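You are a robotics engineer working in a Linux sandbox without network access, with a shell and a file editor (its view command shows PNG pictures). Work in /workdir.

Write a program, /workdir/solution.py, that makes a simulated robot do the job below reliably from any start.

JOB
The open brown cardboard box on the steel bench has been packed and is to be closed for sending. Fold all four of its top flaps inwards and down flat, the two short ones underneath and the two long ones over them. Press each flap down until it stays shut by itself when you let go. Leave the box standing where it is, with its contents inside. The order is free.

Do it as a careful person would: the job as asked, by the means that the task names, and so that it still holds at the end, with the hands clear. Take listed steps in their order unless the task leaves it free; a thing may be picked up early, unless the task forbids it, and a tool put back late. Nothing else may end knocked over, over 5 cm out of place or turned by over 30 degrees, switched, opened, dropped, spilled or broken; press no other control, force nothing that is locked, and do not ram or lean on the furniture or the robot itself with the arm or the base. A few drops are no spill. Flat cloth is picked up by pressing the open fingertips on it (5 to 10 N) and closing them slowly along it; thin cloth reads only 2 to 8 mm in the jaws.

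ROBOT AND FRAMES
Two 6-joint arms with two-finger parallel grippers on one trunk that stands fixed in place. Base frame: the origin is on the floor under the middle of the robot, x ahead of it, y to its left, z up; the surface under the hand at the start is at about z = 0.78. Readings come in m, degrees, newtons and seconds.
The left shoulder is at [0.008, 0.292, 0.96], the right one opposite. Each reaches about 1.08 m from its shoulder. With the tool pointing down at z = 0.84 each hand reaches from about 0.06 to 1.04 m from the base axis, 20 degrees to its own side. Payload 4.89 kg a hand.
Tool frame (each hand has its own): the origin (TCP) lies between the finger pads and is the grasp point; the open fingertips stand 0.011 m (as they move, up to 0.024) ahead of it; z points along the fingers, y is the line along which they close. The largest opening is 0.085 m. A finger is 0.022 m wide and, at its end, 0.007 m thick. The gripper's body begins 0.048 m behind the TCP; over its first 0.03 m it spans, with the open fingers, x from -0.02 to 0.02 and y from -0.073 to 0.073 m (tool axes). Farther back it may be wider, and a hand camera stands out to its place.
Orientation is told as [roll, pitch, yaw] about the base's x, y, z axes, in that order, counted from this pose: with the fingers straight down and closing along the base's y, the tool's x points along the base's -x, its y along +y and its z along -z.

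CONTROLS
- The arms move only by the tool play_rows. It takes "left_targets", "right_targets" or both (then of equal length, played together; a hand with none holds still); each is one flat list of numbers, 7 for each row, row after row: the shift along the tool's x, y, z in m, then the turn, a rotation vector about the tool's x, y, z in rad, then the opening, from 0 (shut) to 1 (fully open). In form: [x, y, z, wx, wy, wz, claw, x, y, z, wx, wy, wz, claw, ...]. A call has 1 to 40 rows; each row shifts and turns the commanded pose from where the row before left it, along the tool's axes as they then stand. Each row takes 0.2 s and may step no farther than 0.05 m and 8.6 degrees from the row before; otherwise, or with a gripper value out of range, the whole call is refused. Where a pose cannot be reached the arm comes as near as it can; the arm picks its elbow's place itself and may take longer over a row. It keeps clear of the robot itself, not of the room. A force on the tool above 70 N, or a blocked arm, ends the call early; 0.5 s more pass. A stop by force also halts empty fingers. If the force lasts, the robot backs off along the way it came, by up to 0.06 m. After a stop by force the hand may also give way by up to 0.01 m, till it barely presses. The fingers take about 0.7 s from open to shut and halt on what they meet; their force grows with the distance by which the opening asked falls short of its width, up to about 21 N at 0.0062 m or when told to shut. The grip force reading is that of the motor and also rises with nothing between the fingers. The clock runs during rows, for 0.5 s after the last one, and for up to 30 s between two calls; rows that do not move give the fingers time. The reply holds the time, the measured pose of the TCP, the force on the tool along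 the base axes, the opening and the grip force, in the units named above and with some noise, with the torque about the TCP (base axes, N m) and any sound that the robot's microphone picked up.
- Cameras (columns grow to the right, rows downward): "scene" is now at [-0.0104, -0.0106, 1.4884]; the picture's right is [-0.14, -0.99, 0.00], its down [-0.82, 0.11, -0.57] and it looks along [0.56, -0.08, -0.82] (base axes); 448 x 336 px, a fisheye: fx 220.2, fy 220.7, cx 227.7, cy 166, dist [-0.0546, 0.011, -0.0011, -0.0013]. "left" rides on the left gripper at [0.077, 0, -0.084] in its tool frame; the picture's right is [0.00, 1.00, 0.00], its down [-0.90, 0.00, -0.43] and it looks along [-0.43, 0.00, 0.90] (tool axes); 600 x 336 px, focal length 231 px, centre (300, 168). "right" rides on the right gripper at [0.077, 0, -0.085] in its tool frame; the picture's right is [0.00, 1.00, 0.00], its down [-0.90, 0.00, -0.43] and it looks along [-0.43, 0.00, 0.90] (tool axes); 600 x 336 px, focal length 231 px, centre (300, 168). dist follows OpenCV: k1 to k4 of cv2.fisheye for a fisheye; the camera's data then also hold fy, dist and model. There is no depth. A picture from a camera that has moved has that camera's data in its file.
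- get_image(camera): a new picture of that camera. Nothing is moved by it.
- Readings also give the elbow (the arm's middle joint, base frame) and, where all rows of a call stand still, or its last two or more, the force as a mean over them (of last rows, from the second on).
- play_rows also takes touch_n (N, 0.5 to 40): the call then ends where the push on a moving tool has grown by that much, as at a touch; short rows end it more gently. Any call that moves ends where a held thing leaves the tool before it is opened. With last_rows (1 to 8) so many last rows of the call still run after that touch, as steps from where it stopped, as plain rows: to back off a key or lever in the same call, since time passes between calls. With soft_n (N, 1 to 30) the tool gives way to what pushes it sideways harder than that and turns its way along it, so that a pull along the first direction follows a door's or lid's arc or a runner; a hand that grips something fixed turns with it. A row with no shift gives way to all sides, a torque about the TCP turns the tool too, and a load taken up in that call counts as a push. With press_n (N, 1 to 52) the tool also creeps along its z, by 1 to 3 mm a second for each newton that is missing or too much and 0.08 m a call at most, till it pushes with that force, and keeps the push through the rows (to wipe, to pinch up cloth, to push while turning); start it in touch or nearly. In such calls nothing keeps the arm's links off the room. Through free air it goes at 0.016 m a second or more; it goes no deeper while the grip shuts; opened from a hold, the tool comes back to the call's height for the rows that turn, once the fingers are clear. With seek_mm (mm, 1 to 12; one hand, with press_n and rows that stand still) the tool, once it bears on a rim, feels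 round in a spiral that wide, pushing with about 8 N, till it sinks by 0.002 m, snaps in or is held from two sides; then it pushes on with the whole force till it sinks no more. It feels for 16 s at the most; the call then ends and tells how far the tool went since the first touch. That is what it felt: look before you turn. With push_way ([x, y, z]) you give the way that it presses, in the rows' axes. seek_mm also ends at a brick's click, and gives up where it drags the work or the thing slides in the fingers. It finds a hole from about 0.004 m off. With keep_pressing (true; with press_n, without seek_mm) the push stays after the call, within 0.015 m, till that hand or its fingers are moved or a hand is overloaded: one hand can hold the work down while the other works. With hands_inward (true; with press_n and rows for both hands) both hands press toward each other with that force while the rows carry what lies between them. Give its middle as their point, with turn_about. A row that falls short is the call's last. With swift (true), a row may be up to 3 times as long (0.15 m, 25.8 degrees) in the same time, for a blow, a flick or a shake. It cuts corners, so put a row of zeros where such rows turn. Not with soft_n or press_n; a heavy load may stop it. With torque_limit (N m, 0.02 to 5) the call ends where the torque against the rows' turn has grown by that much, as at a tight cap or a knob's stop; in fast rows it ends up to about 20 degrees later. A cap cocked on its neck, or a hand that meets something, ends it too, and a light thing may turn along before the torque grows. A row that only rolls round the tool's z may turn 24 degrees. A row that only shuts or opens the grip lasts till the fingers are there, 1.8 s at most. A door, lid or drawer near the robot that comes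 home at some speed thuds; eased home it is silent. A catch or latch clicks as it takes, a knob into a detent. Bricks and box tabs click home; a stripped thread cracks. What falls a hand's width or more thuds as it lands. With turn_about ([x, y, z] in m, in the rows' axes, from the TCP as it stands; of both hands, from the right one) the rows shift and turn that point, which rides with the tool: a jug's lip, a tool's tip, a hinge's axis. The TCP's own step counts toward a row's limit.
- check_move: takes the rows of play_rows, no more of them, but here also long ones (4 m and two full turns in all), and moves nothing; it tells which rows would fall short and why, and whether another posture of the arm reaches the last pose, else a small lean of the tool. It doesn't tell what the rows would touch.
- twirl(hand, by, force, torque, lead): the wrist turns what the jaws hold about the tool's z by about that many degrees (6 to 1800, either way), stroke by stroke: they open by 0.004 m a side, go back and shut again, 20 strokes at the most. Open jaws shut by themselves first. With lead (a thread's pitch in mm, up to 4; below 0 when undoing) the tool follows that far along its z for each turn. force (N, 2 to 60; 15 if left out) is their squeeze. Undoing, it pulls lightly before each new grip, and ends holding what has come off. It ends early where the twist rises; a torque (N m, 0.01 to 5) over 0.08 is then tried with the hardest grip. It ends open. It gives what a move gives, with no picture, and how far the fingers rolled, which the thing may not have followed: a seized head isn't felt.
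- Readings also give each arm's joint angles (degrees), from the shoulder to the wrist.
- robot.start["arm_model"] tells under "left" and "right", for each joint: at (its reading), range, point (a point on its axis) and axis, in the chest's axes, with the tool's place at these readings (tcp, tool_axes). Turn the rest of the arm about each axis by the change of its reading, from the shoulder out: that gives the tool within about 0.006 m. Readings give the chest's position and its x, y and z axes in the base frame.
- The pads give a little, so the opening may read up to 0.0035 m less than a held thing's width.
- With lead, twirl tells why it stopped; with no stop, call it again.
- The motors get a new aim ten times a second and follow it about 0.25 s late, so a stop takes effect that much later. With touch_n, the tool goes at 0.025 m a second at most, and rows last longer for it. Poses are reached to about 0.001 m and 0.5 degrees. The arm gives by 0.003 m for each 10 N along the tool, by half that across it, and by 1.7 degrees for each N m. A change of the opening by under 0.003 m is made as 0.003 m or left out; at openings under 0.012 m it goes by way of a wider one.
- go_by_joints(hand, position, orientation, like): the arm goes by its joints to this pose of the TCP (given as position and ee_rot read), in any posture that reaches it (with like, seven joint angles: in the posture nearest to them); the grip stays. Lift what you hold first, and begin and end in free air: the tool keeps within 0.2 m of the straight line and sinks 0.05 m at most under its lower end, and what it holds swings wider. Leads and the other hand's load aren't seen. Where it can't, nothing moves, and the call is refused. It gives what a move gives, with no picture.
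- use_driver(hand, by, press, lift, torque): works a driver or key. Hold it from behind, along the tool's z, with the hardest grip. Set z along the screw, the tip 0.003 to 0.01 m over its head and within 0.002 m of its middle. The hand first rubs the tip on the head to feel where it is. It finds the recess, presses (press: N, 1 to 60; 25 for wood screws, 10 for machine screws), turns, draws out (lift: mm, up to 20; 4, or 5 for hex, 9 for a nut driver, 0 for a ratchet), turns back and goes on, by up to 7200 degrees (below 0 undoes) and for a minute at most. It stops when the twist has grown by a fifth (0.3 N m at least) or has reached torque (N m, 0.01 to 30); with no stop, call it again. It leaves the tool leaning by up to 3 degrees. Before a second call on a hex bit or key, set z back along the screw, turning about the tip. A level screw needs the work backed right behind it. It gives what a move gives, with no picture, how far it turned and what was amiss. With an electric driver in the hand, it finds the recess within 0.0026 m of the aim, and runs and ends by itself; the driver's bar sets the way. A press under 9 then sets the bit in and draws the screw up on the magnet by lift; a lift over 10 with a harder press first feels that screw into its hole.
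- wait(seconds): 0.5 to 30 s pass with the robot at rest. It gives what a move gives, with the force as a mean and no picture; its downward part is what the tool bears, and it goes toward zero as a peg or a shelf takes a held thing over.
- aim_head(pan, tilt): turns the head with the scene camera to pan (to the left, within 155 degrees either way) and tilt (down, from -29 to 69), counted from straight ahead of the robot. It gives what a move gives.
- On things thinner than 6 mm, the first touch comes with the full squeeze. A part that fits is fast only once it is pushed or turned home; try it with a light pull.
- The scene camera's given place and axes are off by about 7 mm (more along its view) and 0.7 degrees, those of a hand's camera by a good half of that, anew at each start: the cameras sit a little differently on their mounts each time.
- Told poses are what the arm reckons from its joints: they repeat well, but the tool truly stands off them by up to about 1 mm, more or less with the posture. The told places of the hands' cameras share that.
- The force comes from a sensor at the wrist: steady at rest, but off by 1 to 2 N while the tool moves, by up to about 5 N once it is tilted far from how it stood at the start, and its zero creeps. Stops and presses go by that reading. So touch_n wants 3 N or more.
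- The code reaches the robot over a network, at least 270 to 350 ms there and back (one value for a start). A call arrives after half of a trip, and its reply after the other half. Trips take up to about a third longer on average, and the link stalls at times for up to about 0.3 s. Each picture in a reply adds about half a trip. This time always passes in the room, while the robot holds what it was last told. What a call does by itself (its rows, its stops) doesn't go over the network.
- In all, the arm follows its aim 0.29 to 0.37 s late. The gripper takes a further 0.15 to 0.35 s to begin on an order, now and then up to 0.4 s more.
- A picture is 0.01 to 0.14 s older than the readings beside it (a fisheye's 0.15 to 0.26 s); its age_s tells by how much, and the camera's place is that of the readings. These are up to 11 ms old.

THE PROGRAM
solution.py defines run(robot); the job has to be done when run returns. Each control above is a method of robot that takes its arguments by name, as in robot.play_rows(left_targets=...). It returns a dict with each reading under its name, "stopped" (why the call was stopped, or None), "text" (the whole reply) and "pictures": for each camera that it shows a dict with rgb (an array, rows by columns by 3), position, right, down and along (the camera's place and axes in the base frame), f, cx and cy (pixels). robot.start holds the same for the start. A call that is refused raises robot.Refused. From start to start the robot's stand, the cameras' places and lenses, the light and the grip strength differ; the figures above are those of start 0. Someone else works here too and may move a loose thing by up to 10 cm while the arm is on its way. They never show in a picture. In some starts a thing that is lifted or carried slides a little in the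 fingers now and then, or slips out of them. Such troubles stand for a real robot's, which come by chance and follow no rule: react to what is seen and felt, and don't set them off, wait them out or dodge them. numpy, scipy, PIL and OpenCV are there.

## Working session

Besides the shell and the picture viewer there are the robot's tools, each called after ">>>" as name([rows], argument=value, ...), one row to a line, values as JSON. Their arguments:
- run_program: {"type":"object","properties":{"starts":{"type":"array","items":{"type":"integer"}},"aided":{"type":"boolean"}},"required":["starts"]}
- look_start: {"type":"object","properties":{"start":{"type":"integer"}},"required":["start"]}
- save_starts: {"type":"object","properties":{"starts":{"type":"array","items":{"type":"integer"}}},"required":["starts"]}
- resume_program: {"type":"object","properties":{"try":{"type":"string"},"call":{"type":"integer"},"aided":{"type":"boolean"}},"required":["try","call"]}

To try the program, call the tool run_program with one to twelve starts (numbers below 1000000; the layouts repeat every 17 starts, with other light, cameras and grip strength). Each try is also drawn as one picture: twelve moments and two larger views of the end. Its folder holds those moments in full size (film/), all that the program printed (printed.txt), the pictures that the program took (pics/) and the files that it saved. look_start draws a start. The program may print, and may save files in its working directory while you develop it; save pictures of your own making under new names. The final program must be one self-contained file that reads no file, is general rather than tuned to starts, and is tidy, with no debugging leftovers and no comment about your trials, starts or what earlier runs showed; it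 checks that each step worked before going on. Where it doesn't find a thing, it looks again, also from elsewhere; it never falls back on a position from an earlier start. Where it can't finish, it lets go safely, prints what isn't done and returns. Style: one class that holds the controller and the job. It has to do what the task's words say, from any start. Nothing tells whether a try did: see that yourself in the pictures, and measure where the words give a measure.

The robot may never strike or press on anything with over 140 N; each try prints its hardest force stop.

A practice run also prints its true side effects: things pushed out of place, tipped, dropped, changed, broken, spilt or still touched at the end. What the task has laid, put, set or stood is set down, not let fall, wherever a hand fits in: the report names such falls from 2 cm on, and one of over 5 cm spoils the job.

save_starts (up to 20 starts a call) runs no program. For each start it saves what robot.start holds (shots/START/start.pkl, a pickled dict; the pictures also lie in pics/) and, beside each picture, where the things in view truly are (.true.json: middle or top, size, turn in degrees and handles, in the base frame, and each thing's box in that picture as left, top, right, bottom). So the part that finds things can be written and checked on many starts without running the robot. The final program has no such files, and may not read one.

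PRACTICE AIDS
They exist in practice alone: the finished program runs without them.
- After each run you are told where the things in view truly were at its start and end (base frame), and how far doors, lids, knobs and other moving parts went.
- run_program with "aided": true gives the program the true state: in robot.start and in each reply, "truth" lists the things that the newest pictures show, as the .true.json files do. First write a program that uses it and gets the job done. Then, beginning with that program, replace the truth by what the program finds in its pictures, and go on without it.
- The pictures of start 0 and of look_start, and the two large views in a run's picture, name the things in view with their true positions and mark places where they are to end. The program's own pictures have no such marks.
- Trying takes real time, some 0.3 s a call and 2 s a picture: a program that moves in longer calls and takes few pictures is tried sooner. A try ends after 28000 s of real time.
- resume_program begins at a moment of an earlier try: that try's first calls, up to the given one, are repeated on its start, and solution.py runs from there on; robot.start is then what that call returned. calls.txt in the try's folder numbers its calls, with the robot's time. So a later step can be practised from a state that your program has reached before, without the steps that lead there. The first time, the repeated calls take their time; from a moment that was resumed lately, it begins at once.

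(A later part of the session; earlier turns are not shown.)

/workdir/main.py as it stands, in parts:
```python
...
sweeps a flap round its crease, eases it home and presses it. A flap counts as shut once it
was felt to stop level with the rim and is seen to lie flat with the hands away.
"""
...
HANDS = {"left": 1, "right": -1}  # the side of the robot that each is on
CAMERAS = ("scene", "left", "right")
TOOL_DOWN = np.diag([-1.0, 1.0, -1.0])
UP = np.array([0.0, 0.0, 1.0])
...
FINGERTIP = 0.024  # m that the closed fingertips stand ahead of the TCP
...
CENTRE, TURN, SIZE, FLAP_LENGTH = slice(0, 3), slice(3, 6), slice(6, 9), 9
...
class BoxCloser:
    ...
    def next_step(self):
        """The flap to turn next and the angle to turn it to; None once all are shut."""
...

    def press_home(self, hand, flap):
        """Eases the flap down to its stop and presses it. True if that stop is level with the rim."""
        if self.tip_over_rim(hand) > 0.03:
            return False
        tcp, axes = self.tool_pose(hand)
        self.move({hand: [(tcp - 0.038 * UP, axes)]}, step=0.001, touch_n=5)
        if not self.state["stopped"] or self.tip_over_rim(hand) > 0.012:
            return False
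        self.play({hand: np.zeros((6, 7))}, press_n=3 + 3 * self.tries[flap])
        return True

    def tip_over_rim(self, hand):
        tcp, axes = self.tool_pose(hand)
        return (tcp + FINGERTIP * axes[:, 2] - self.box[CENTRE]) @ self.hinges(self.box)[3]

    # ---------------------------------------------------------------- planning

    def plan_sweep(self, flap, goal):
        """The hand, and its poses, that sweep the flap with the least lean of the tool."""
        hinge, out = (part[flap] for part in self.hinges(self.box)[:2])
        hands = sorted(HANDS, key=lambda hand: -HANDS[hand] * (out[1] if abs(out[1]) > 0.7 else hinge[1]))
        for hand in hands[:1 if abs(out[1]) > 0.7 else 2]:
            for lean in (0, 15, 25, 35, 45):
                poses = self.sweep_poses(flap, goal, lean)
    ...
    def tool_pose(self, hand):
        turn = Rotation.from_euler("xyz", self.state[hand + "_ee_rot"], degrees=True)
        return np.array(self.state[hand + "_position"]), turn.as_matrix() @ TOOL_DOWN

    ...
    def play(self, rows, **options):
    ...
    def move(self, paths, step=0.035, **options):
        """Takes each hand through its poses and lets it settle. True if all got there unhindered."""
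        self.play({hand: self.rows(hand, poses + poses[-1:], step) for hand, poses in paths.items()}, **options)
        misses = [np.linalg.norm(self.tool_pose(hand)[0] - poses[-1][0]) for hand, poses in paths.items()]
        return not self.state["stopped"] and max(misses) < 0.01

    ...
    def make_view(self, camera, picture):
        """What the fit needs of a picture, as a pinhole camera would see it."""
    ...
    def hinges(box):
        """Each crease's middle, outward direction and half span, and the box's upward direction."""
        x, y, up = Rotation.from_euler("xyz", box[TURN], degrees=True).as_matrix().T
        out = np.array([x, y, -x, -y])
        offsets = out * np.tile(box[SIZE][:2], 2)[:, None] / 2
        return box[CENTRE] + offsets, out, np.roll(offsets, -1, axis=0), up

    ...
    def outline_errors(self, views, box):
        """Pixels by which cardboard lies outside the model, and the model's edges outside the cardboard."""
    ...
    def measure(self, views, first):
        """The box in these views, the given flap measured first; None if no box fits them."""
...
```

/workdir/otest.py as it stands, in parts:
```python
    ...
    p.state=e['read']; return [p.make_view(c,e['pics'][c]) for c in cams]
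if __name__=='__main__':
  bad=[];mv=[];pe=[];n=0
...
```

>>> run_program(starts=[2001,2002,2003,2004,2005,2006,2007,2008,2009,2010,2011,2012])

```text
start 2001: the program ran to its end; ended at 154 s after 67 calls; force stops 0; side effects: none; picture: runs/014_start2001/film.png
truly, at the start (base frame, m): cardboard box left flap middle [0.279, 0.049, 1.099], turned to 7.1 degrees (shut -90.0, open 60.0); cardboard box right flap middle [0.668, 0.051, 1.107], turned to 5.5 degrees (shut -90.0, open 60.0); cardboard box back flap middle [0.474, 0.193, 1.108], turned to 5.3 degrees (shut -90.0, open 60.0); cardboard box front flap middle [0.475, -0.093, 1.108], turned to 5.0 degrees (shut -90.0, open 60.0)
truly, at the end (base frame, m): cardboard box left flap middle [0.358, 0.05, 1.033], turned to -90.0 degrees (shut -90.0, open 60.0); cardboard box back flap middle [0.476, 0.119, 1.04], turned to -90.0 degrees (shut -90.0, open 60.0); cardboard box front flap middle [0.476, -0.019, 1.04], turned to -90.0 degrees (shut -90.0, open 60.0)
truly, parts that move: cardboard box left flap turns from -90 (shut) to 60 (open) degrees: 7.1 at the start, -90 to 7.1 on the way, -90 at the end; cardboard box right flap turns from -90 (shut) to 60 (open) degrees: 5.5 at the start, -90 to 5.5 on the way, -90 at the end; cardboard box back flap turns from -90 (shut) to 60 (open) degrees: 5.3 at the start, -90 to 5.4 on the way, -90 at the end; cardboard box front flap turns from -90 (shut) to 60 (open) degrees: 5 at the start, -90 to 5.2 on the way, -90 at the end
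The box is closed: all four flaps lie flat, the short ones underneath.

start 2002: the program ran to its end; ended at 151 s after 67 calls; force stops 0; side effects: none; picture: runs/014_start2002/film.png
truly, at the start (base frame, m): cardboard box left flap middle [0.229, -0.001, 1.099], turned to 7.1 degrees (shut -90.0, open 60.0); cardboard box right flap middle [0.618, 0.001, 1.107], turned to 5.5 degrees (shut -90.0, open 60.0); cardboard box back flap middle [0.424, 0.143, 1.108], turned to 5.3 degrees (shut -90.0, open 60.0); cardboard box front flap middle [0.425, -0.143, 1.108], turned to 5.0 degrees (shut -90.0, open 60.0)
truly, at the end (base frame, m): cardboard box left flap middle [0.308, 0.0, 1.033], turned to -90.0 degrees (shut -90.0, open 60.0); cardboard box back flap middle [0.426, 0.069, 1.04], turned to -90.0 degrees (shut -90.0, open 60.0); cardboard box front flap middle [0.426, -0.069, 1.04], turned to -90.0 degrees (shut -90.0, open 60.0)
truly, parts that move: cardboard box left flap turns from -90 (shut) to 60 (open) degrees: 7.1 at the start, -90 to 7.1 on the way, -90 at the end; cardboard box right flap turns from -90 (shut) to 60 (open) degrees: 5.5 at the start, -90 to 5.5 on the way, -90 at the end; cardboard box back flap turns from -90 (shut) to 60 (open) degrees: 5.3 at the start, -90 to 5.4 on the way, -90 at the end; cardboard box front flap turns from -90 (shut) to 60 (open) degrees: 5 at the start, -90 to 5.2 on the way, -90 at the end
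The box is closed: all four flaps lie flat, the short ones underneath.

start 2003: the program ran to its end; ended at 150 s after 67 calls; force stops 0; side effects: none; picture: runs/014_start2003/film.png
truly, at the start (base frame, m): cardboard box left flap middle [0.279, -0.001, 1.099], turned to 7.1 degrees (shut -90.0, open 60.0); cardboard box right flap middle [0.668, 0.001, 1.107], turned to 5.5 degrees (shut -90.0, open 60.0); cardboard box back flap middle [0.474, 0.143, 1.108], turned to 5.3 degrees (shut -90.0, open 60.0); cardboard box front flap middle [0.475, -0.143, 1.108], turned to 5.0 degrees (shut -90.0, open 60.0); cardboard box middle [0.478, 0.0, 0.921], turned 0.0 degrees
truly, at the end (base frame, m): cardboard box left flap middle [0.358, 0.0, 1.033], turned to -90.0 degrees (shut -90.0, open 60.0); cardboard box back flap middle [0.476, 0.069, 1.04], turned to -90.0 degrees (shut -90.0, open 60.0); cardboard box front flap middle [0.476, -0.069, 1.04], turned to -90.0 degrees (shut -90.0, open 60.0)
truly, parts that move: cardboard box left flap turns from -90 (shut) to 60 (open) degrees: 7.1 at the start, -90 to 7.1 on the way, -90 at the end; cardboard box right flap turns from -90 (shut) to 60 (open) degrees: 5.5 at the start, -90 to 5.5 on the way, -90 at the end; cardboard box back flap turns from -90 (shut) to 60 (open) degrees: 5.3 at the start, -90 to 5.4 on the way, -90 at the end; cardboard box front flap turns from -90 (shut) to 60 (open) degrees: 5 at the start, -90 to 5.2 on the way, -90 at the end
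The box is closed: all four flaps lie flat, the short ones underneath.

start 2004: the program ran to its end; ended at 153 s after 68 calls; force stops 0; side effects: none; picture: runs/014_start2004/film.png
truly, at the start (base frame, m): cardboard box left flap middle [0.279, -0.001, 1.099], turned to 7.1 degrees (shut -90.0, open 60.0); cardboard box right flap middle [0.668, 0.001, 1.107], turned to 5.5 degrees (shut -90.0, open 60.0); cardboard box back flap middle [0.474, 0.143, 1.108], turned to 5.3 degrees (shut -90.0, open 60.0); cardboard box front flap middle [0.475, -0.143, 1.108], turned to 5.0 degrees (shut -90.0, open 60.0)
truly, at the end (base frame, m): cardboard box left flap middle [0.357, 0.0, 1.033], turned to -90.0 degrees (shut -90.0, open 60.0); cardboard box back flap middle [0.476, 0.069, 1.04], turned to -90.0 degrees (shut -90.0, open 60.0); cardboard box front flap middle [0.476, -0.069, 1.04], turned to -90.0 degrees (shut -90.0, open 60.0)
truly, parts that move: cardboard box left flap turns from -90 (shut) to 60 (open) degrees: 7.1 at the start, -90 to 7.1 on the way, -90 at the end; cardboard box right flap turns from -90 (shut) to 60 (open) degrees: 5.5 at the start, -90 to 5.5 on the way, -90 at the end; cardboard box back flap turns from -90 (shut) to 60 (open) degrees: 5.3 at the start, -90 to 5.4 on the way, -90 at the end; cardboard box front flap turns from -90 (shut) to 60 (open) degrees: 5 at the start, -90 to 5.2 on the way, -90 at the end
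The box is closed: all four flaps lie flat, the short ones underneath.

start 2005: the program ran to its end; ended at 158 s after 68 calls; force stops 0; side effects: none; picture: runs/014_start2005/film.png
truly, at the start (base frame, m): cardboard box left flap middle [0.279, -0.001, 1.099], turned to 7.1 degrees (shut -90.0, open 60.0); cardboard box right flap middle [0.668, 0.001, 1.107], turned to 5.5 degrees (shut -90.0, open 60.0); cardboard box back flap middle [0.474, 0.143, 1.108], turned to 5.3 degrees (shut -90.0, open 60.0); cardboard box front flap middle [0.475, -0.143, 1.108], turned to 5.0 degrees (shut -90.0, open 60.0); cardboard box middle [0.478, 0.0, 0.921], turned 0.0 degrees
truly, at the end (base frame, m): cardboard box left flap middle [0.357, 0.0, 1.033], turned to -90.0 degrees (shut -90.0, open 60.0); cardboard box back flap middle [0.476, 0.069, 1.04], turned to -90.0 degrees (shut -90.0, open 60.0); cardboard box front flap middle [0.476, -0.069, 1.04], turned to -90.0 degrees (shut -90.0, open 60.0)
truly, parts that move: cardboard box left flap turns from -90 (shut) to 60 (open) degrees: 7.1 at the start, -90 to 7.1 on the way, -90 at the end; cardboard box right flap turns from -90 (shut) to 60 (open) degrees: 5.5 at the start, -90 to 5.5 on the way, -90 at the end; cardboard box back flap turns from -90 (shut) to 60 (open) degrees: 5.3 at the start, -90 to 5.4 on the way, -90 at the end; cardboard box front flap turns from -90 (shut) to 60 (open) degrees: 5 at the start, -90 to 5.2 on the way, -90 at the end
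The box is closed: all four flaps lie flat, the short ones underneath.

start 2006: the program ran to its end; ended at 151 s after 67 calls; force stops 0; side effects: none; picture: runs/014_start2006/film.png
truly, at the start (base frame, m): cardboard box left flap middle [0.279, 0.049, 1.099], turned to 7.1 degrees (shut -90.0, open 60.0); cardboard box right flap middle [0.668, 0.051, 1.107], turned to 5.5 degrees (shut -90.0, open 60.0); cardboard box back flap middle [0.474, 0.194, 1.108], turned to 5.3 degrees (shut -90.0, open 60.0); cardboard box front flap middle [0.475, -0.093, 1.108], turned to 5.0 degrees (shut -90.0, open 60.0)
truly, at the end (base frame, m): cardboard box left flap middle [0.357, 0.05, 1.033], turned to -90.0 degrees (shut -90.0, open 60.0); cardboard box back flap middle [0.476, 0.119, 1.04], turned to -90.0 degrees (shut -90.0, open 60.0); cardboard box front flap middle [0.476, -0.019, 1.04], turned to -90.0 degrees (shut -90.0, open 60.0)
truly, parts that move: cardboard box left flap turns from -90 (shut) to 60 (open) degrees: 7.1 at the start, -90 to 7.1 on the way, -90 at the end; cardboard box right flap turns from -90 (shut) to 60 (open) degrees: 5.5 at the start, -90 to 5.5 on the way, -90 at the end; cardboard box back flap turns from -90 (shut) to 60 (open) degrees: 5.3 at the start, -90 to 5.4 on the way, -90 at the end; cardboard box front flap turns from -90 (shut) to 60 (open) degrees: 5 at the start, -90 to 5.2 on the way, -90 at the end
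The box is closed: all four flaps lie flat, the short ones underneath.

start 2007: the program ran to its end; ended at 155 s after 67 calls; force stops 0; side effects: none; picture: runs/014_start2007/film.png
truly, at the start (base frame, m): cardboard box left flap middle [0.229, -0.001, 1.099], turned to 7.1 degrees (shut -90.0, open 60.0); cardboard box right flap middle [0.618, 0.001, 1.107], turned to 5.5 degrees (shut -90.0, open 60.0); cardboard box back flap middle [0.424, 0.143, 1.108], turned to 5.3 degrees (shut -90.0, open 60.0); cardboard box front flap middle [0.425, -0.143, 1.108], turned to 5.0 degrees (shut -90.0, open 60.0); cardboard box middle [0.428, 0.0, 0.921], turned 0.0 degrees
truly, at the end (base frame, m): cardboard box left flap middle [0.308, 0.0, 1.033], turned to -90.0 degrees (shut -90.0, open 60.0); cardboard box back flap middle [0.426, 0.069, 1.04], turned to -90.0 degrees (shut -90.0, open 60.0); cardboard box front flap middle [0.426, -0.069, 1.04], turned to -90.0 degrees (shut -90.0, open 60.0)
truly, parts that move: cardboard box left flap turns from -90 (shut) to 60 (open) degrees: 7.1 at the start, -90 to 7.1 on the way, -90 at the end; cardboard box right flap turns from -90 (shut) to 60 (open) degrees: 5.5 at the start, -90 to 5.5 on the way, -90 at the end; cardboard box back flap turns from -90 (shut) to 60 (open) degrees: 5.3 at the start, -90 to 5.4 on the way, -90 at the end; cardboard box front flap turns from -90 (shut) to 60 (open) degrees: 5 at the start, -90 to 5.2 on the way, -90 at the end
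The box is closed: all four flaps lie flat, the short ones underneath.

start 2008: the program ran to its end; ended at 150 s after 67 calls; force stops 0; side effects: none; picture: runs/014_start2008/film.png
truly, at the start (base frame, m): cardboard box left flap middle [0.279, -0.001, 1.099], turned to 7.1 degrees (shut -90.0, open 60.0); cardboard box right flap middle [0.668, 0.001, 1.107], turned to 5.5 degrees (shut -90.0, open 60.0); cardboard box back flap middle [0.474, 0.143, 1.108], turned to 5.3 degrees (shut -90.0, open 60.0); cardboard box front flap middle [0.475, -0.143, 1.108], turned to 5.0 degrees (shut -90.0, open 60.0); cardboard box middle [0.478, 0.0, 0.921], turned 0.0 degrees
truly, at the end (base frame, m): cardboard box left flap middle [0.358, 0.0, 1.033], turned to -90.0 degrees (shut -90.0, open 60.0); cardboard box back flap middle [0.476, 0.069, 1.04], turned to -90.0 degrees (shut -90.0, open 60.0); cardboard box front flap middle [0.476, -0.069, 1.04], turned to -90.0 degrees (shut -90.0, open 60.0)
truly, parts that move: cardboard box left flap turns from -90 (shut) to 60 (open) degrees: 7.1 at the start, -90 to 7.1 on the way, -90 at the end; cardboard box right flap turns from -90 (shut) to 60 (open) degrees: 5.5 at the start, -90 to 5.5 on the way, -90 at the end; cardboard box back flap turns from -90 (shut) to 60 (open) degrees: 5.3 at the start, -90 to 5.4 on the way, -90 at the end; cardboard box front flap turns from -90 (shut) to 60 (open) degrees: 5 at the start, -90 to 5.2 on the way, -90 at the end
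The box is closed: all four flaps lie flat, the short ones underneath.

start 2009: the program ran to its end; ended at 152 s after 67 calls; force stops 0; side effects: none; picture: runs/014_start2009/film.png
truly, at the start (base frame, m): cardboard box left flap middle [0.279, 0.049, 1.099], turned to 7.1 degrees (shut -90.0, open 60.0); cardboard box right flap middle [0.668, 0.051, 1.107], turned to 5.5 degrees (shut -90.0, open 60.0); cardboard box back flap middle [0.474, 0.193, 1.108], turned to 5.3 degrees (shut -90.0, open 60.0); cardboard box front flap middle [0.475, -0.093, 1.108], turned to 5.0 degrees (shut -90.0, open 60.0); cardboard box middle [0.478, 0.05, 0.921], turned 0.0 degrees
truly, at the end (base frame, m): cardboard box left flap middle [0.358, 0.05, 1.033], turned to -90.0 degrees (shut -90.0, open 60.0); cardboard box back flap middle [0.476, 0.119, 1.04], turned to -90.0 degrees (shut -90.0, open 60.0); cardboard box front flap middle [0.476, -0.019, 1.04], turned to -90.0 degrees (shut -90.0, open 60.0)
truly, parts that move: cardboard box left flap turns from -90 (shut) to 60 (open) degrees: 7.1 at the start, -90 to 7.1 on the way, -90 at the end; cardboard box right flap turns from -90 (shut) to 60 (open) degrees: 5.5 at the start, -90 to 5.5 on the way, -90 at the end; cardboard box back flap turns from -90 (shut) to 60 (open) degrees: 5.3 at the start, -90 to 5.4 on the way, -90 at the end; cardboard box front flap turns from -90 (shut) to 60 (open) degrees: 5 at the start, -90 to 5.2 on the way, -90 at the end
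The box is closed: all four flaps lie flat, the short ones underneath.

start 2010: the program ran to its end; ended at 149 s after 67 calls; force stops 0; side effects: none; picture: runs/014_start2010/film.png
truly, at the start (base frame, m): cardboard box left flap middle [0.229, -0.001, 1.099], turned to 7.1 degrees (shut -90.0, open 60.0); cardboard box right flap middle [0.618, 0.001, 1.107], turned to 5.5 degrees (shut -90.0, open 60.0); cardboard box back flap middle [0.424, 0.143, 1.108], turned to 5.3 degrees (shut -90.0, open 60.0); cardboard box front flap middle [0.425, -0.143, 1.108], turned to 5.0 degrees (shut -90.0, open 60.0)
truly, at the end (base frame, m): cardboard box left flap middle [0.307, 0.0, 1.033], turned to -90.0 degrees (shut -90.0, open 60.0); cardboard box back flap middle [0.426, 0.069, 1.04], turned to -90.0 degrees (shut -90.0, open 60.0); cardboard box front flap middle [0.426, -0.069, 1.04], turned to -90.0 degrees (shut -90.0, open 60.0)
truly, parts that move: cardboard box left flap turns from -90 (shut) to 60 (open) degrees: 7.1 at the start, -90 to 7.1 on the way, -90 at the end; cardboard box right flap turns from -90 (shut) to 60 (open) degrees: 5.5 at the start, -90 to 5.5 on the way, -90 at the end; cardboard box back flap turns from -90 (shut) to 60 (open) degrees: 5.3 at the start, -90 to 5.4 on the way, -90 at the end; cardboard box front flap turns from -90 (shut) to 60 (open) degrees: 5 at the start, -90 to 5.2 on the way, -90 at the end
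The box is closed: all four flaps lie flat, the short ones underneath.

start 2011: the program ran to its end; ended at 193 s after 82 calls; force stops 0; side effects: none; picture: runs/014_start2011/film.png
truly, at the start (base frame, m): cardboard box left flap middle [0.279, -0.001, 1.099], turned to 7.1 degrees (shut -90.0, open 60.0); cardboard box right flap middle [0.668, 0.001, 1.107], turned to 5.5 degrees (shut -90.0, open 60.0); cardboard box back flap middle [0.474, 0.144, 1.108], turned to 5.3 degrees (shut -90.0, open 60.0); cardboard box front flap middle [0.475, -0.143, 1.108], turned to 5.0 degrees (shut -90.0, open 60.0); cardboard box middle [0.478, 0.0, 0.921], turned 0.0 degrees
truly, at the end (base frame, m): cardboard box left flap middle [0.358, 0.0, 1.033], turned to -90.0 degrees (shut -90.0, open 60.0); cardboard box back flap middle [0.476, 0.069, 1.04], turned to -90.0 degrees (shut -90.0, open 60.0); cardboard box front flap middle [0.476, -0.069, 1.04], turned to -90.0 degrees (shut -90.0, open 60.0)
truly, parts that move: cardboard box left flap turns from -90 (shut) to 60 (open) degrees: 7.1 at the start, -90 to 7.1 on the way, -90 at the end; cardboard box right flap turns from -90 (shut) to 60 (open) degrees: 5.5 at the start, -90 to 5.5 on the way, -90 at the end; cardboard box back flap turns from -90 (shut) to 60 (open) degrees: 5.3 at the start, -90 to 5.4 on the way, -90 at the end; cardboard box front flap turns from -90 (shut) to 60 (open) degrees: 5 at the start, -90 to 5.2 on the way, -90 at the end
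The box is closed: all four flaps lie flat, the short ones underneath.

start 2012: the program ran to its end; ended at 149 s after 67 calls; force stops 0; side effects: none; picture: runs/014_start2012/film.png
truly, at the start (base frame, m): cardboard box left flap middle [0.279, 0.049, 1.099], turned to 7.1 degrees (shut -90.0, open 60.0); cardboard box right flap middle [0.668, 0.051, 1.107], turned to 5.5 degrees (shut -90.0, open 60.0); cardboard box back flap middle [0.474, 0.194, 1.108], turned to 5.3 degrees (shut -90.0, open 60.0); cardboard box front flap middle [0.475, -0.093, 1.108], turned to 5.0 degrees (shut -90.0, open 60.0); cardboard box middle [0.478, 0.05, 0.921], turned 0.0 degrees
truly, at the end (base frame, m): cardboard box left flap middle [0.357, 0.05, 1.033], turned to -90.0 degrees (shut -90.0, open 60.0); cardboard box back flap middle [0.476, 0.119, 1.04], turned to -90.0 degrees (shut -90.0, open 60.0); cardboard box front flap middle [0.476, -0.019, 1.04], turned to -90.0 degrees (shut -90.0, open 60.0)
truly, parts that move: cardboard box left flap turns from -90 (shut) to 60 (open) degrees: 7.1 at the start, -90 to 7.1 on the way, -90 at the end; cardboard box right flap turns from -90 (shut) to 60 (open) degrees: 5.5 at the start, -90 to 5.5 on the way, -90 at the end; cardboard box back flap turns from -90 (shut) to 60 (open) degrees: 5.3 at the start, -90 to 5.5 on the way, -90 at the end; cardboard box front flap turns from -90 (shut) to 60 (open) degrees: 5 at the start, -90 to 5.1 on the way, -90 at the end
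The box is closed: all four flaps lie flat, the short ones underneath.
```

```bash
cd /workdir && cat runs/014_start2011/calls.txt | tr '\n' ';'; echo; echo; cat runs/014_start2004/calls.txt | head -36| tr '\n' ';'; echo; echo; cat runs/014_start2005/calls.txt | head -36 | tr '\n' ';'
```

```text
1 1.4 s aim_head;2 1.8 s get_image;3 5.7 s play_rows;4 6.1 s get_image;5 6.8 s get_image;6 7.4 s get_image;7 10.4 s check_move;8 14.7 s play_rows;9 15.1 s get_image;10 15.7 s get_image;11 20.5 s play_rows;12 20.9 s get_image;13 21.5 s get_image;14 31.3 s play_rows;15 36.6 s play_rows;16 38.9 s play_rows;17 41.8 s play_rows;18 45.6 s play_rows;19 46.1 s get_image;20 46.8 s get_image;21 47.4 s get_image;22 48.7 s check_move;23 49.1 s check_move;24 53.3 s play_rows;25 53.6 s get_image;26 54.3 s get_image;27 58.6 s play_rows;28 59.0 s get_image;29 59.6 s get_image;30 69.7 s play_rows;31 75.2 s play_rows;32 77.6 s play_rows;33 80.4 s play_rows;34 84.3 s play_rows;35 84.7 s get_image;36 85.3 s get_image;37 85.9 s get_image;38 87.4 s check_move;39 90.3 s play_rows;40 90.7 s get_image;41 91.4 s get_image;42 96.1 s play_rows;43 96.5 s get_image;44 97.1 s get_image;45 107.0 s play_rows;46 111.9 s play_rows;47 114.2 s play_rows;48 117.0 s play_rows;49 120.6 s play_rows;50 121.1 s get_image;51 121.8 s get_image;52 122.5 s get_image;53 123.5 s check_move;54 126.3 s play_rows;55 126.8 s get_image;56 127.4 s get_image;57 132.1 s play_rows;58 132.4 s get_image;59 133.1 s get_image;60 142.8 s play_rows;61 147.9 s play_rows;62 150.2 s play_rows;63 152.9 s play_rows;64 156.5 s play_rows;65 156.9 s get_image;66 157.6 s get_image;67 158.2 s get_image;68 159.2 s check_move;69 162.7 s play_rows;70 163.1 s get_image;71 163.8 s get_image;72 170.6 s play_rows;73 170.9 s get_image;74 171.6 s get_image;75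 176.9 s play_rows;76 182.0 s play_rows;77 184.2 s play_rows;78 186.9 s play_rows;79 190.6 s play_rows;80 191.1 s get_image;81 191.7 s get_image;82 192.4 s get_image;

1 1.3 s aim_head;2 1.6 s get_image;3 5.4 s play_rows;4 5.7 s get_image;5 6.2 s get_image;6 6.7 s get_image;7 10.1 s check_move;8 14.2 s play_rows;9 14.5 s get_image;10 15.0 s get_image;11 19.7 s play_rows;12 20.0 s get_image;13 20.5 s get_image;14 30.1 s play_rows;15 36.0 s play_rows;16 38.2 s play_rows;17 41.0 s play_rows;18 44.7 s play_rows;19 45.0 s get_image;20 45.5 s get_image;21 46.0 s get_image;22 47.1 s check_move;23 47.4 s check_move;24 47.7 s check_move;25 51.9 s play_rows;26 52.2 s get_image;27 52.7 s get_image;28 56.7 s play_rows;29 57.0 s get_image;30 57.5 s get_image;31 67.4 s play_rows;32 73.5 s play_rows;33 75.7 s play_rows;34 78.4 s play_rows;35 82.2 s play_rows;36 82.5 s get_image;

1 1.4 s aim_head;2 1.7 s get_image;3 5.5 s play_rows;4 5.8 s get_image;5 6.3 s get_image;6 6.8 s get_image;7 10.3 s check_move;8 14.4 s play_rows;9 14.7 s get_image;10 15.2 s get_image;11 20.1 s play_rows;12 20.4 s get_image;13 20.9 s get_image;14 30.6 s play_rows;15 37.1 s play_rows;16 39.3 s play_rows;17 42.1 s play_rows;18 45.8 s play_rows;19 46.1 s get_image;20 46.6 s get_image;21 47.1 s get_image;22 48.5 s check_move;23 48.8 s check_move;24 49.1 s check_move;25 53.1 s play_rows;26 53.4 s get_image;27 53.9 s get_image;28 58.0 s play_rows;29 58.3 s get_image;30 58.8 s get_image;31 68.8 s play_rows;32 75.7 s play_rows;33 77.8 s play_rows;34 80.6 s play_rows;35 84.3 s play_rows;36 84.7 s get_image;
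```

View /workdir/runs/014_start2011/film.png

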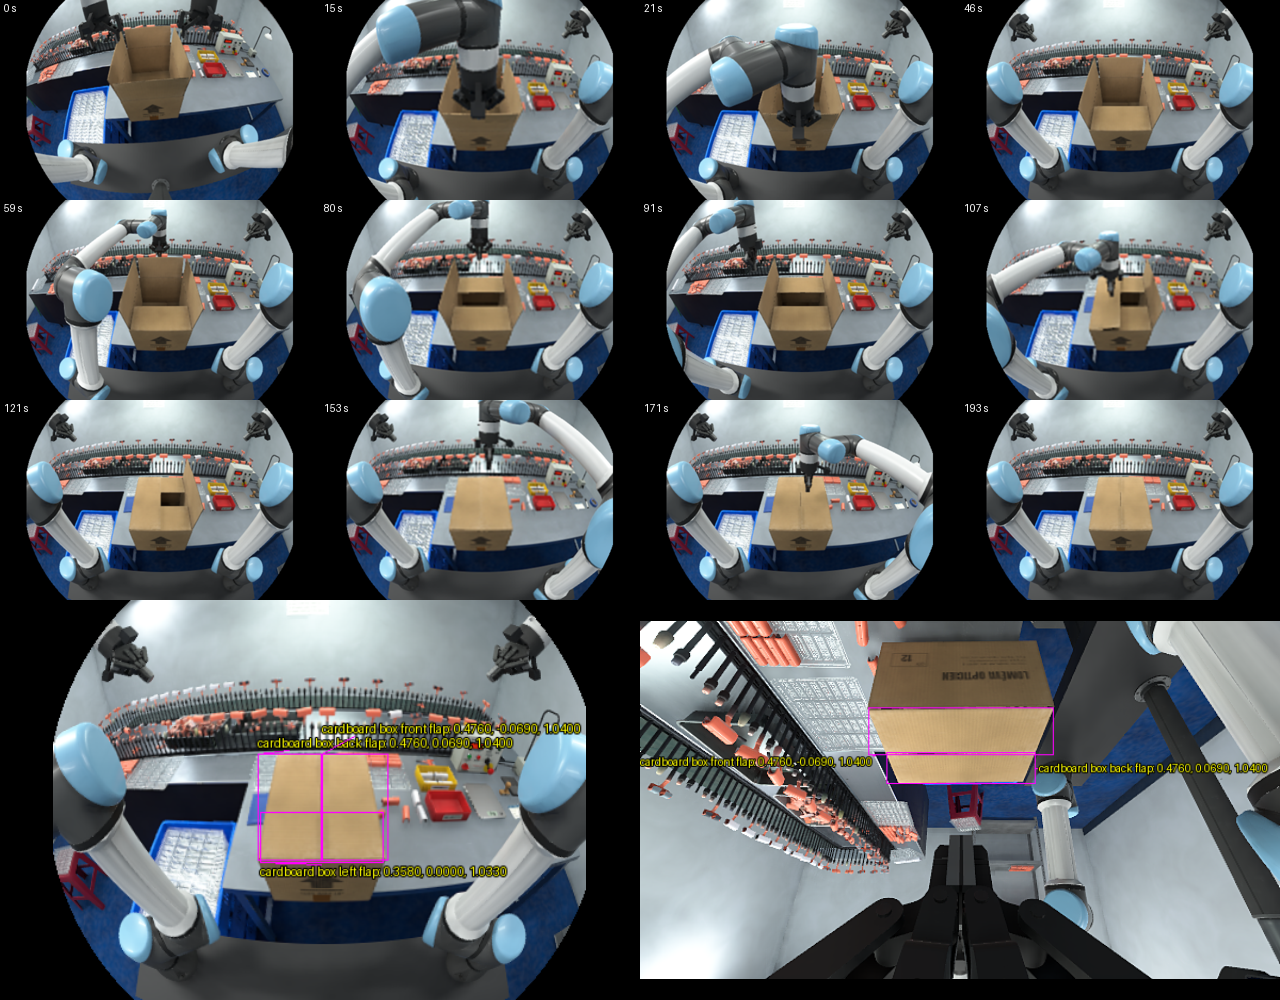

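```bash
cd /workdir && cat runs/014_start2011/pics/005_left.json; echo; cat runs/014_start2011/pics/004_scene.json; echo; ls runs/014_start2011/pics/*.png | xargs -n1 basename | tr '\n' ' '; python3 - <<'E'
import pickle
log=pickle.load(open('/workdir/runs/006_start5/log.pkl','rb'))
print(log[0]['read']['left_elbow'],log[0]['read']['right_elbow'], log[0]['read']['left_position'])
E
```

```text
{"position": [0.4878, 0.5019, 1.4417], "right": [1.0, -0.0033, 0.003], "down": [-0.0041, -0.4618, 0.887], "along": [-0.0016, -0.887, -0.4618], "f": 231.1, "cx": 300.0, "cy": 168.0, "age_s": 0.049}
{"position": [0.0012, 0.0001, 1.5034], "right": [0.0016, -1.0, 0.0], "down": [-0.7059, -0.0011, -0.7083], "along": [0.7083, 0.0011, -0.7059], "f": 220.2, "cx": 227.7, "cy": 166.0, "fy": 220.7, "dist": [-0.0546, 0.011, -0.0011, -0.0013], "model": "fisheye", "age_s": 0.229}
000_left.png 000_right.png 000_scene.png 002_scene.png 004_scene.png 005_left.png 006_right.png 010_scene.png 011_right.png 014_scene.png 015_right.png 024_scene.png 025_left.png 026_right.png 031_scene.png 032_right.png 034_scene.png 035_right.png 044_scene.png 045_left.png 046_right.png 050_scene.png 051_right.png 054_scene.png 055_right.png 064_scene.png 065_left.png 066_right.png 069_scene.png 070_left.png 072_scene.png 073_left.png 081_scene.png 082_left.png 083_right.png 086_scene.png 087_left.png 089_scene.png 090_left.png 097_scene.png 098_left.png 099_right.png [0.066, 0.415, 1.385] [0.0639, -0.414, 1.3852] [0.4763, 0.3605, 1.4003]
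```

```bash
cd /workdir && cat > replay.py <<'E'
# replays the surveys of an unaided try from its saved pictures
import sys,glob,json,os,numpy as np
from PIL import Image
from main import *
np.set_printoptions(precision=3,suppress=True,linewidth=200)
class Fake: start=None
def pic(f):
    d=json.load(open(f[:-4]+'.json')); d['rgb']=np.array(Image.open(f).convert('RGB')); return d
def tool(d):
    y=np.array(d['right']); dn=np.array(d['down']); al=np.array(d['along'])
    x=-0.90*dn-0.43*al; z=-0.43*dn+0.90*al; x/=np.linalg.norm(x); z/=np.linalg.norm(z)
    R=np.array([x,y,z]).T
    return np.array(d['position'])-R@[0.077,0,-0.084], Rotation.from_matrix(R@TOOL_DOWN.T).as_euler('xyz',degrees=True)
def surveys(run):
    fs=sorted(glob.glob(run+'/pics/*.png')); out=[]
    for a,b,c in zip(fs,fs[1:],fs[2:]):
        n=[int(os.path.basename(x)[:3]) for x in (a,b,c)]
        if a.endswith('scene.png') and b.endswith('left.png') and c.endswith('right.png') and n[1]==n[0]+1 and n[2]==n[0]+2: out.append((a,b,c))
    return out
def views(p,fs):
    P=dict(zip(CAMERAS,map(pic,fs))); p.state={}
    for h,s in HANDS.items():
        p.state[h+'_position'],p.state[h+'_ee_rot']=tool(P[h]); p.state[h+'_elbow']=[0.065,s*0.42,1.385]
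    return [p.make_view(c,P[c]) for c in CAMERAS]
def replay(run,verbose=False):
    p=BoxCloser(Fake); res=[]
    for i,fs in enumerate(surveys(run)):
        first=0
        if p.box is not None:
            step=p.next_step()
            if step is None: break
            first=step[0]; p.tries[first]+=1; p.pressed[first]=True; p.box[10+first]=-90
        V=views(p,fs); b=p.measure(V,first)
        if b is None: print(run,i,'NO FIT'); break
        p.box=b; res.append((b.copy(),np.mean(p.outline_errors(V,b)>3)))
        if verbose: print(i,first,b[:3],b[3:6],b[6:10],b[10:14].round(1),res[-1][1].round(3))
    return res
if __name__=='__main__':
    for run in sorted(glob.glob(sys.argv[1])):
        res=replay(run,len(sys.argv)>2)
        print(run,len(res),'z',np.array([b[2] for b,_ in res]),'last',res[-1][0][10:14].round(1),'outl %.3f'%max(o for _,o in res),flush=True)
E
python3 replay.py runs/014_start2011 v; python3 - <<'E'
from PIL import Image, ImageChops
import numpy as np
r='/workdir/runs/014_start2011/pics/'
ims=[]
for a,b in (('081_scene','097_scene'),('082_left','098_left'),('083_right','099_right')):
    box=(150,100,310,270) if 'scene' in a else (200,20,420,200)
    row=[Image.open(r+x+'.png').convert('RGB').crop(box).resize((520,430),Image.LANCZOS) for x in (a,b)]
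    ims.append(row)
s=Image.new('RGB',(1560,860))
for i,row in enumerate(ims):
    for j,im in enumerate(row): s.paste(im,(i*520,j*430))
s.save('/workdir/cmp2011.png')
E
```

```text
0 0 [0.475 0.006 1.041] [ 0.014 -0.858  0.381] [0.374 0.272 0.236 0.136] [7.2 8.  8.  7.6] 0.003
1 2 [0.475 0.007 1.042] [ 0.043 -1.026  0.287] [0.374 0.272 0.236 0.136] [  7.1   7.9 -90.    7.5] 0.012
2 0 [0.476 0.007 1.043] [ 0.107 -0.984  0.344] [0.375 0.272 0.237 0.136] [-90.    7.7 -90.    7.3] 0.006
3 1 [0.476 0.006 1.043] [ 0.026 -1.071  0.515] [0.375 0.272 0.237 0.136] [-90.  -90.  -90.    7.4] 0.005
4 3 [0.476 0.006 1.044] [ 0.073 -1.037  0.611] [0.375 0.273 0.237 0.136] [-90.1 -90.  -90.  -86.2] 0.001
5 3 [0.476 0.008 1.044] [ 0.084 -1.012  0.581] [0.374 0.273 0.238 0.136] [-90.1 -90.  -90.  -90. ] 0.001
runs/014_start2011 6 z [1.041 1.042 1.043 1.043 1.044 1.044] last [-90.1 -90.  -90.  -90. ] outl 0.012
```

View /workdir/cmp2011.png

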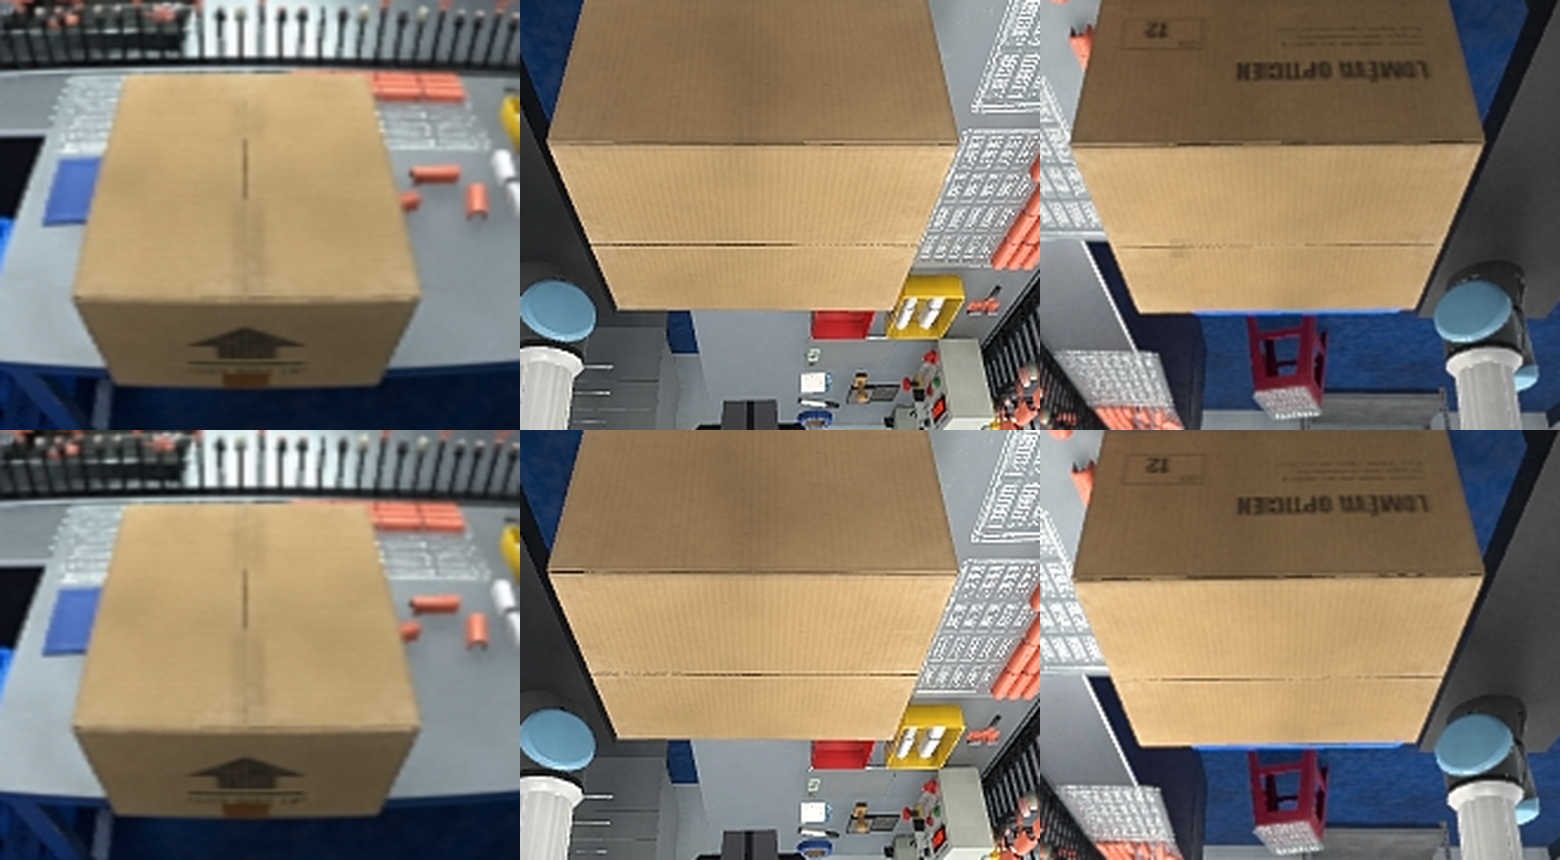

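```bash
cd /workdir && export OMP_NUM_THREADS=1 OPENBLAS_NUM_THREADS=1; (python3 replay.py 'runs/00[89]_*' > r1.txt & python3 replay.py 'runs/014_*' > r2.txt; wait); cat r1.txt r2.txt; python3 replay.py runs/014_start2005 v
```

```text
runs/008_start100 5 z [1.041 1.042 1.043 1.044 1.044] last [-90.2 -90.1 -90.2 -90. ] outl 0.013
runs/009_start101 5 z [1.038 1.039 1.04  1.04  1.04 ] last [-90.1 -90.1 -90.1 -90. ] outl 0.012
runs/009_start102 5 z [1.042 1.043 1.044 1.044 1.044] last [-90.1 -90.  -90.1 -90. ] outl 0.007
runs/009_start103 5 z [1.045 1.046 1.047 1.047 1.047] last [-90.  -90.  -90.  -90.1] outl 0.011
runs/009_start104 5 z [1.047 1.047 1.049 1.048 1.049] last [-90.1 -90.1 -90.2 -90.1] outl 0.011
runs/009_start105 5 z [1.04  1.041 1.042 1.042 1.042] last [-90.1 -90.  -90.1 -90.1] outl 0.008
runs/009_start106 5 z [1.038 1.039 1.04  1.041 1.041] last [-90.1 -90.  -90.1 -90.1] outl 0.020
runs/009_start107 5 z [1.039 1.04  1.041 1.041 1.042] last [-90.2 -90.  -90.1 -90.1] outl 0.011
runs/009_start108 5 z [1.05  1.051 1.052 1.052 1.052] last [-90.2 -90.  -90.1 -90. ] outl 0.006
runs/014_start2001 5 z [1.042 1.043 1.044 1.044 1.045] last [-90.  -90.  -90.  -90.1] outl 0.009
runs/014_start2002 5 z [1.044 1.045 1.047 1.046 1.046] last [-90.  -90.1 -90.  -90.1] outl 0.015
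runs/014_start2003 5 z [1.037 1.038 1.04  1.04  1.04 ] last [-90.2 -90.  -90.1 -90.1] outl 0.012
runs/014_start2004 5 z [1.043 1.044 1.045 1.045 1.045] last [-90.1 -90.  -90.  -90.1] outl 0.012
runs/014_start2005 5 z [1.047 1.048 1.049 1.049 1.05 ] last [-90.2 -90.  -90.1 -90. ] outl 0.010
runs/014_start2006 5 z [1.036 1.037 1.038 1.038 1.038] last [-90.2 -90.1 -90.1 -90.1] outl 0.012
runs/014_start2007 5 z [1.042 1.042 1.044 1.044 1.044] last [-90.1 -90.1 -90.1 -90.1] outl 0.010
runs/014_start2008 5 z [1.04  1.041 1.043 1.043 1.043] last [-90.1 -90.1 -90.  -90.1] outl 0.011
runs/014_start2009 5 z [1.042 1.043 1.044 1.045 1.045] last [-90.1 -90.  -90.1 -90. ] outl 0.011
runs/014_start2010 5 z [1.041 1.042 1.043 1.043 1.043] last [-90.2 -90.  -90.1 -90.1] outl 0.013
runs/014_start2011 6 z [1.041 1.042 1.043 1.043 1.044 1.044] last [-90.1 -90.  -90.  -90. ] outl 0.012
runs/014_start2012 5 z [1.037 1.038 1.04  1.041 1.041] last [-90.2 -90.  -90.  -90. ] outl 0.014
0 0 [0.48  0.006 1.047] [-0.055 -1.54   0.435] [0.373 0.273 0.237 0.136] [7.2 7.8 8.  7.8] 0.003
1 2 [0.48  0.007 1.048] [-0.084 -1.632  0.123] [0.374 0.273 0.237 0.136] [  7.2   7.8 -90.    7.5] 0.01
2 0 [0.481 0.008 1.049] [-0.006 -1.539  0.132] [0.375 0.273 0.237 0.137] [-90.    7.5 -90.    7.3] 0.01
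3 1 [0.48  0.008 1.049] [-0.026 -1.643  0.296] [0.375 0.273 0.237 0.136] [-90.  -90.  -90.    7.5] 0.006
4 3 [0.481 0.008 1.05 ] [-0.11  -1.557  0.363] [0.375 0.273 0.238 0.136] [-90.2 -90.  -90.1 -90. ] 0.008
runs/014_start2005 5 z [1.047 1.048 1.049 1.049 1.05 ] last [-90.2 -90.  -90.1 -90. ] outl 0.010
```

```bash
cd /workdir && python3 - <<'E'
s=open('main.py').read()
a=s.index('    def press_home'); b=s.index('    # ---------------------------------------------------------------- planning')
s=s[:a]+'''    def press_home(self, hand, flap):
        """Eases the flap down to its stop and presses it. True if a stop was felt at about the rim's height."""
        tcp, axes = self.tool_pose(hand)
        over_rim = (tcp + FINGERTIP * axes[:, 2] - self.box[CENTRE]) @ self.hinges(self.box)[3]
        if over_rim > 0.02:
            return False
        self.move({hand: [(tcp - (over_rim + 0.035) * UP, axes)]}, step=0.001, touch_n=5)
        if not self.state["stopped"]:
            return False
        self.play({hand: np.zeros((6, 7))}, press_n=3 + 3 * self.tries[flap])
        return True

'''+s[b:]
s=s.replace("was felt to stop level with the rim and is seen","was felt to stop at the rim and is seen")
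open('main.py','w').write(s)
E
grep -n "tip_over_rim" main.py; cp main.py solution.py; sed -n 1,125p solution.py; md5sum solution.py
```

```text
"""Closes an open cardboard box: the short flaps first, the long flaps over them.

A model of the box (place, size and the angle of each flap) is fitted to its outline and
edges in the pictures of the head camera and both hand cameras. One closed gripper then
sweeps a flap round its crease, eases it home and presses it. A flap counts as shut once it
was felt to stop at the rim and is seen to lie flat with the hands away.
"""

import cv2
import numpy as np
from scipy.ndimage import map_coordinates
from scipy.optimize import least_squares
from scipy.spatial.transform import Rotation

HANDS = {"left": 1, "right": -1}  # the side of the robot that each is on
CAMERAS = ("scene", "left", "right")
TOOL_DOWN = np.diag([-1.0, 1.0, -1.0])
UP = np.array([0.0, 0.0, 1.0])
BENCH_HEIGHT = 0.78
FINGERTIP = 0.024  # m that the closed fingertips stand ahead of the TCP
FINGER_RADIUS = 0.012
ARM_RADIUS = 0.11  # generous, for what an arm may hide in a picture

# Flaps are numbered 0 to 3 by their side of the box: +x, +y, -x, -y in the box's own axes.
# Their angles are in degrees outward from upright.
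SHUT, HOVERING, LOWEST_TO_RAISE, IN_THE_WAY, RAISED = -90.0, -82.0, -60.0, -8.0, 8.0
SHORT_SLACK, LONG_SLACK = 15.0, 3.0  # degrees off flat; the long flaps hold the short ones down
FLAP_ANGLES = np.r_[np.arange(SHUT, -60, 2), np.arange(-60, 61, 4)]
BOARD = 0.004  # thickness of the cardboard
DIP = 0.035  # how far from its free edge a flap is pushed
CLEARANCE = 0.035
TRIES_PER_FLAP = 4

# The box is one vector: the middle of its rim, its roll, pitch and yaw, its size, the length
# of its flaps, their angles, and for each camera the shift and turn that it is off by.
CENTRE, TURN, SIZE, FLAP_LENGTH = slice(0, 3), slice(3, 6), slice(6, 9), 9
ANGLES, MOUNTS = slice(10, 14), slice(14, 32)
UNITS = np.repeat([0.01, 2.0, 0.01, 5.0, 0.01], [3, 3, 4, 4, 18])
# How far a fit may stray from its guess, for a box not yet seen and for one measured before.
MOUNT_SPREAD = np.repeat([0.002, 0.0035, 0.005, 0.0016, 0.003, 0.0016, 0.003], [2, 1, 3, 3, 3, 3, 3])
NEW_SPREAD = np.r_[[1.0] * 3, 0.5, 0.5, 90, [1.0] * 4, [30] * 4, MOUNT_SPREAD]
KNOWN_SPREAD = np.r_[0.05, 0.05, 0.0005, 0.1, 0.1, 15, [0.0003] * 4, [5] * 4, 0.3 * MOUNT_SPREAD]
SMALLEST_PATCH = 1500  # pixels


class BoxCloser:
    def __init__(self, robot):
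        self.robot = robot
        self.state = robot.start
        self.box = None
        self.pressed = [False] * 4
        self.tries = [0] * 4

    # ---------------------------------------------------------------- the job

    def run(self):
        try:
            self.survey()
            while (step := self.next_step()) is not None:
                self.turn_flap(*step)
                self.survey(first=step[0])
            print("The box is closed: all four flaps lie flat, the short ones underneath.")
        except (RuntimeError, self.robot.Refused) as trouble:
            print(f"Stopped: {trouble}. Not done: {self.what_is_open()}.")
            for hand in HANDS:
                self.lift(hand)

    def next_step(self):
        """The flap to turn next and the angle to turn it to; None once all are shut."""
        short, long = self.flap_pairs(self.box)
        angles = self.box[ANGLES]
        open_short = [flap for flap in short if not self.is_shut(flap)]
        open_long = [flap for flap in long if not self.is_shut(flap)]
        in_the_way = [flap for flap in long if angles[flap] < IN_THE_WAY]
        if open_short and in_the_way:
            if angles[in_the_way].min() < LOWEST_TO_RAISE:
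                raise RuntimeError("a long flap lies too low for the short ones to go under it")
            return in_the_way[0], RAISED
        if open_short or open_long:
            hinges = self.hinges(self.box)[0]
            return min(open_short or open_long, key=lambda flap: (self.tries[flap], hinges[flap, 0])), SHUT
        return None

    def is_shut(self, flap):
        slack = SHORT_SLACK if flap in self.flap_pairs(self.box)[0] else LONG_SLACK
        return self.pressed[flap] and self.box[ANGLES][flap] < SHUT + slack

    def what_is_open(self):
        if self.box is None:
            return "all four flaps are still to be folded"
        short, long = (sum(not self.is_shut(flap) for flap in pair) for pair in self.flap_pairs(self.box))
        return f"{short} short and {long} long flaps aren't known to be shut"

    def turn_flap(self, flap, goal):
        """One try at a flap. It is broken off where the box has moved or the hand meets something."""
        self.tries[flap] += 1
        if self.tries[flap] > TRIES_PER_FLAP:
            raise RuntimeError(f"a flap isn't in place after {TRIES_PER_FLAP} tries")
        self.pressed[flap] = False
        hand, (above, beside, *sweep) = self.plan_sweep(flap, goal)
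        ready = (self.move({hand: [above]}) and self.box_stands_still(hand)
                 and self.move({hand: [beside]}, step=0.005, touch_n=6) and self.box_stands_still(hand))
        if ready:
            swept = self.move({hand: sweep}, step=0.01, touch_n=8)
            if goal == SHUT:
                self.pressed[flap] = self.press_home(hand, flap)
            if swept or self.pressed[flap]:
                self.box[ANGLES][flap] = goal
        self.lift(hand)

    def press_home(self, hand, flap):
        """Eases the flap down to its stop and presses it. True if a stop was felt at about the rim's height."""
        tcp, axes = self.tool_pose(hand)
        over_rim = (tcp + FINGERTIP * axes[:, 2] - self.box[CENTRE]) @ self.hinges(self.box)[3]
        if over_rim > 0.02:
            return False
        self.move({hand: [(tcp - (over_rim + 0.035) * UP, axes)]}, step=0.001, touch_n=5)
        if not self.state["stopped"]:
            return False
        self.play({hand: np.zeros((6, 7))}, press_n=3 + 3 * self.tries[flap])
        return True

    # ---------------------------------------------------------------- planning

    def plan_sweep(self, flap, goal):
0c74b15b397c0517c0defa7ad106e478  solution.py
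```

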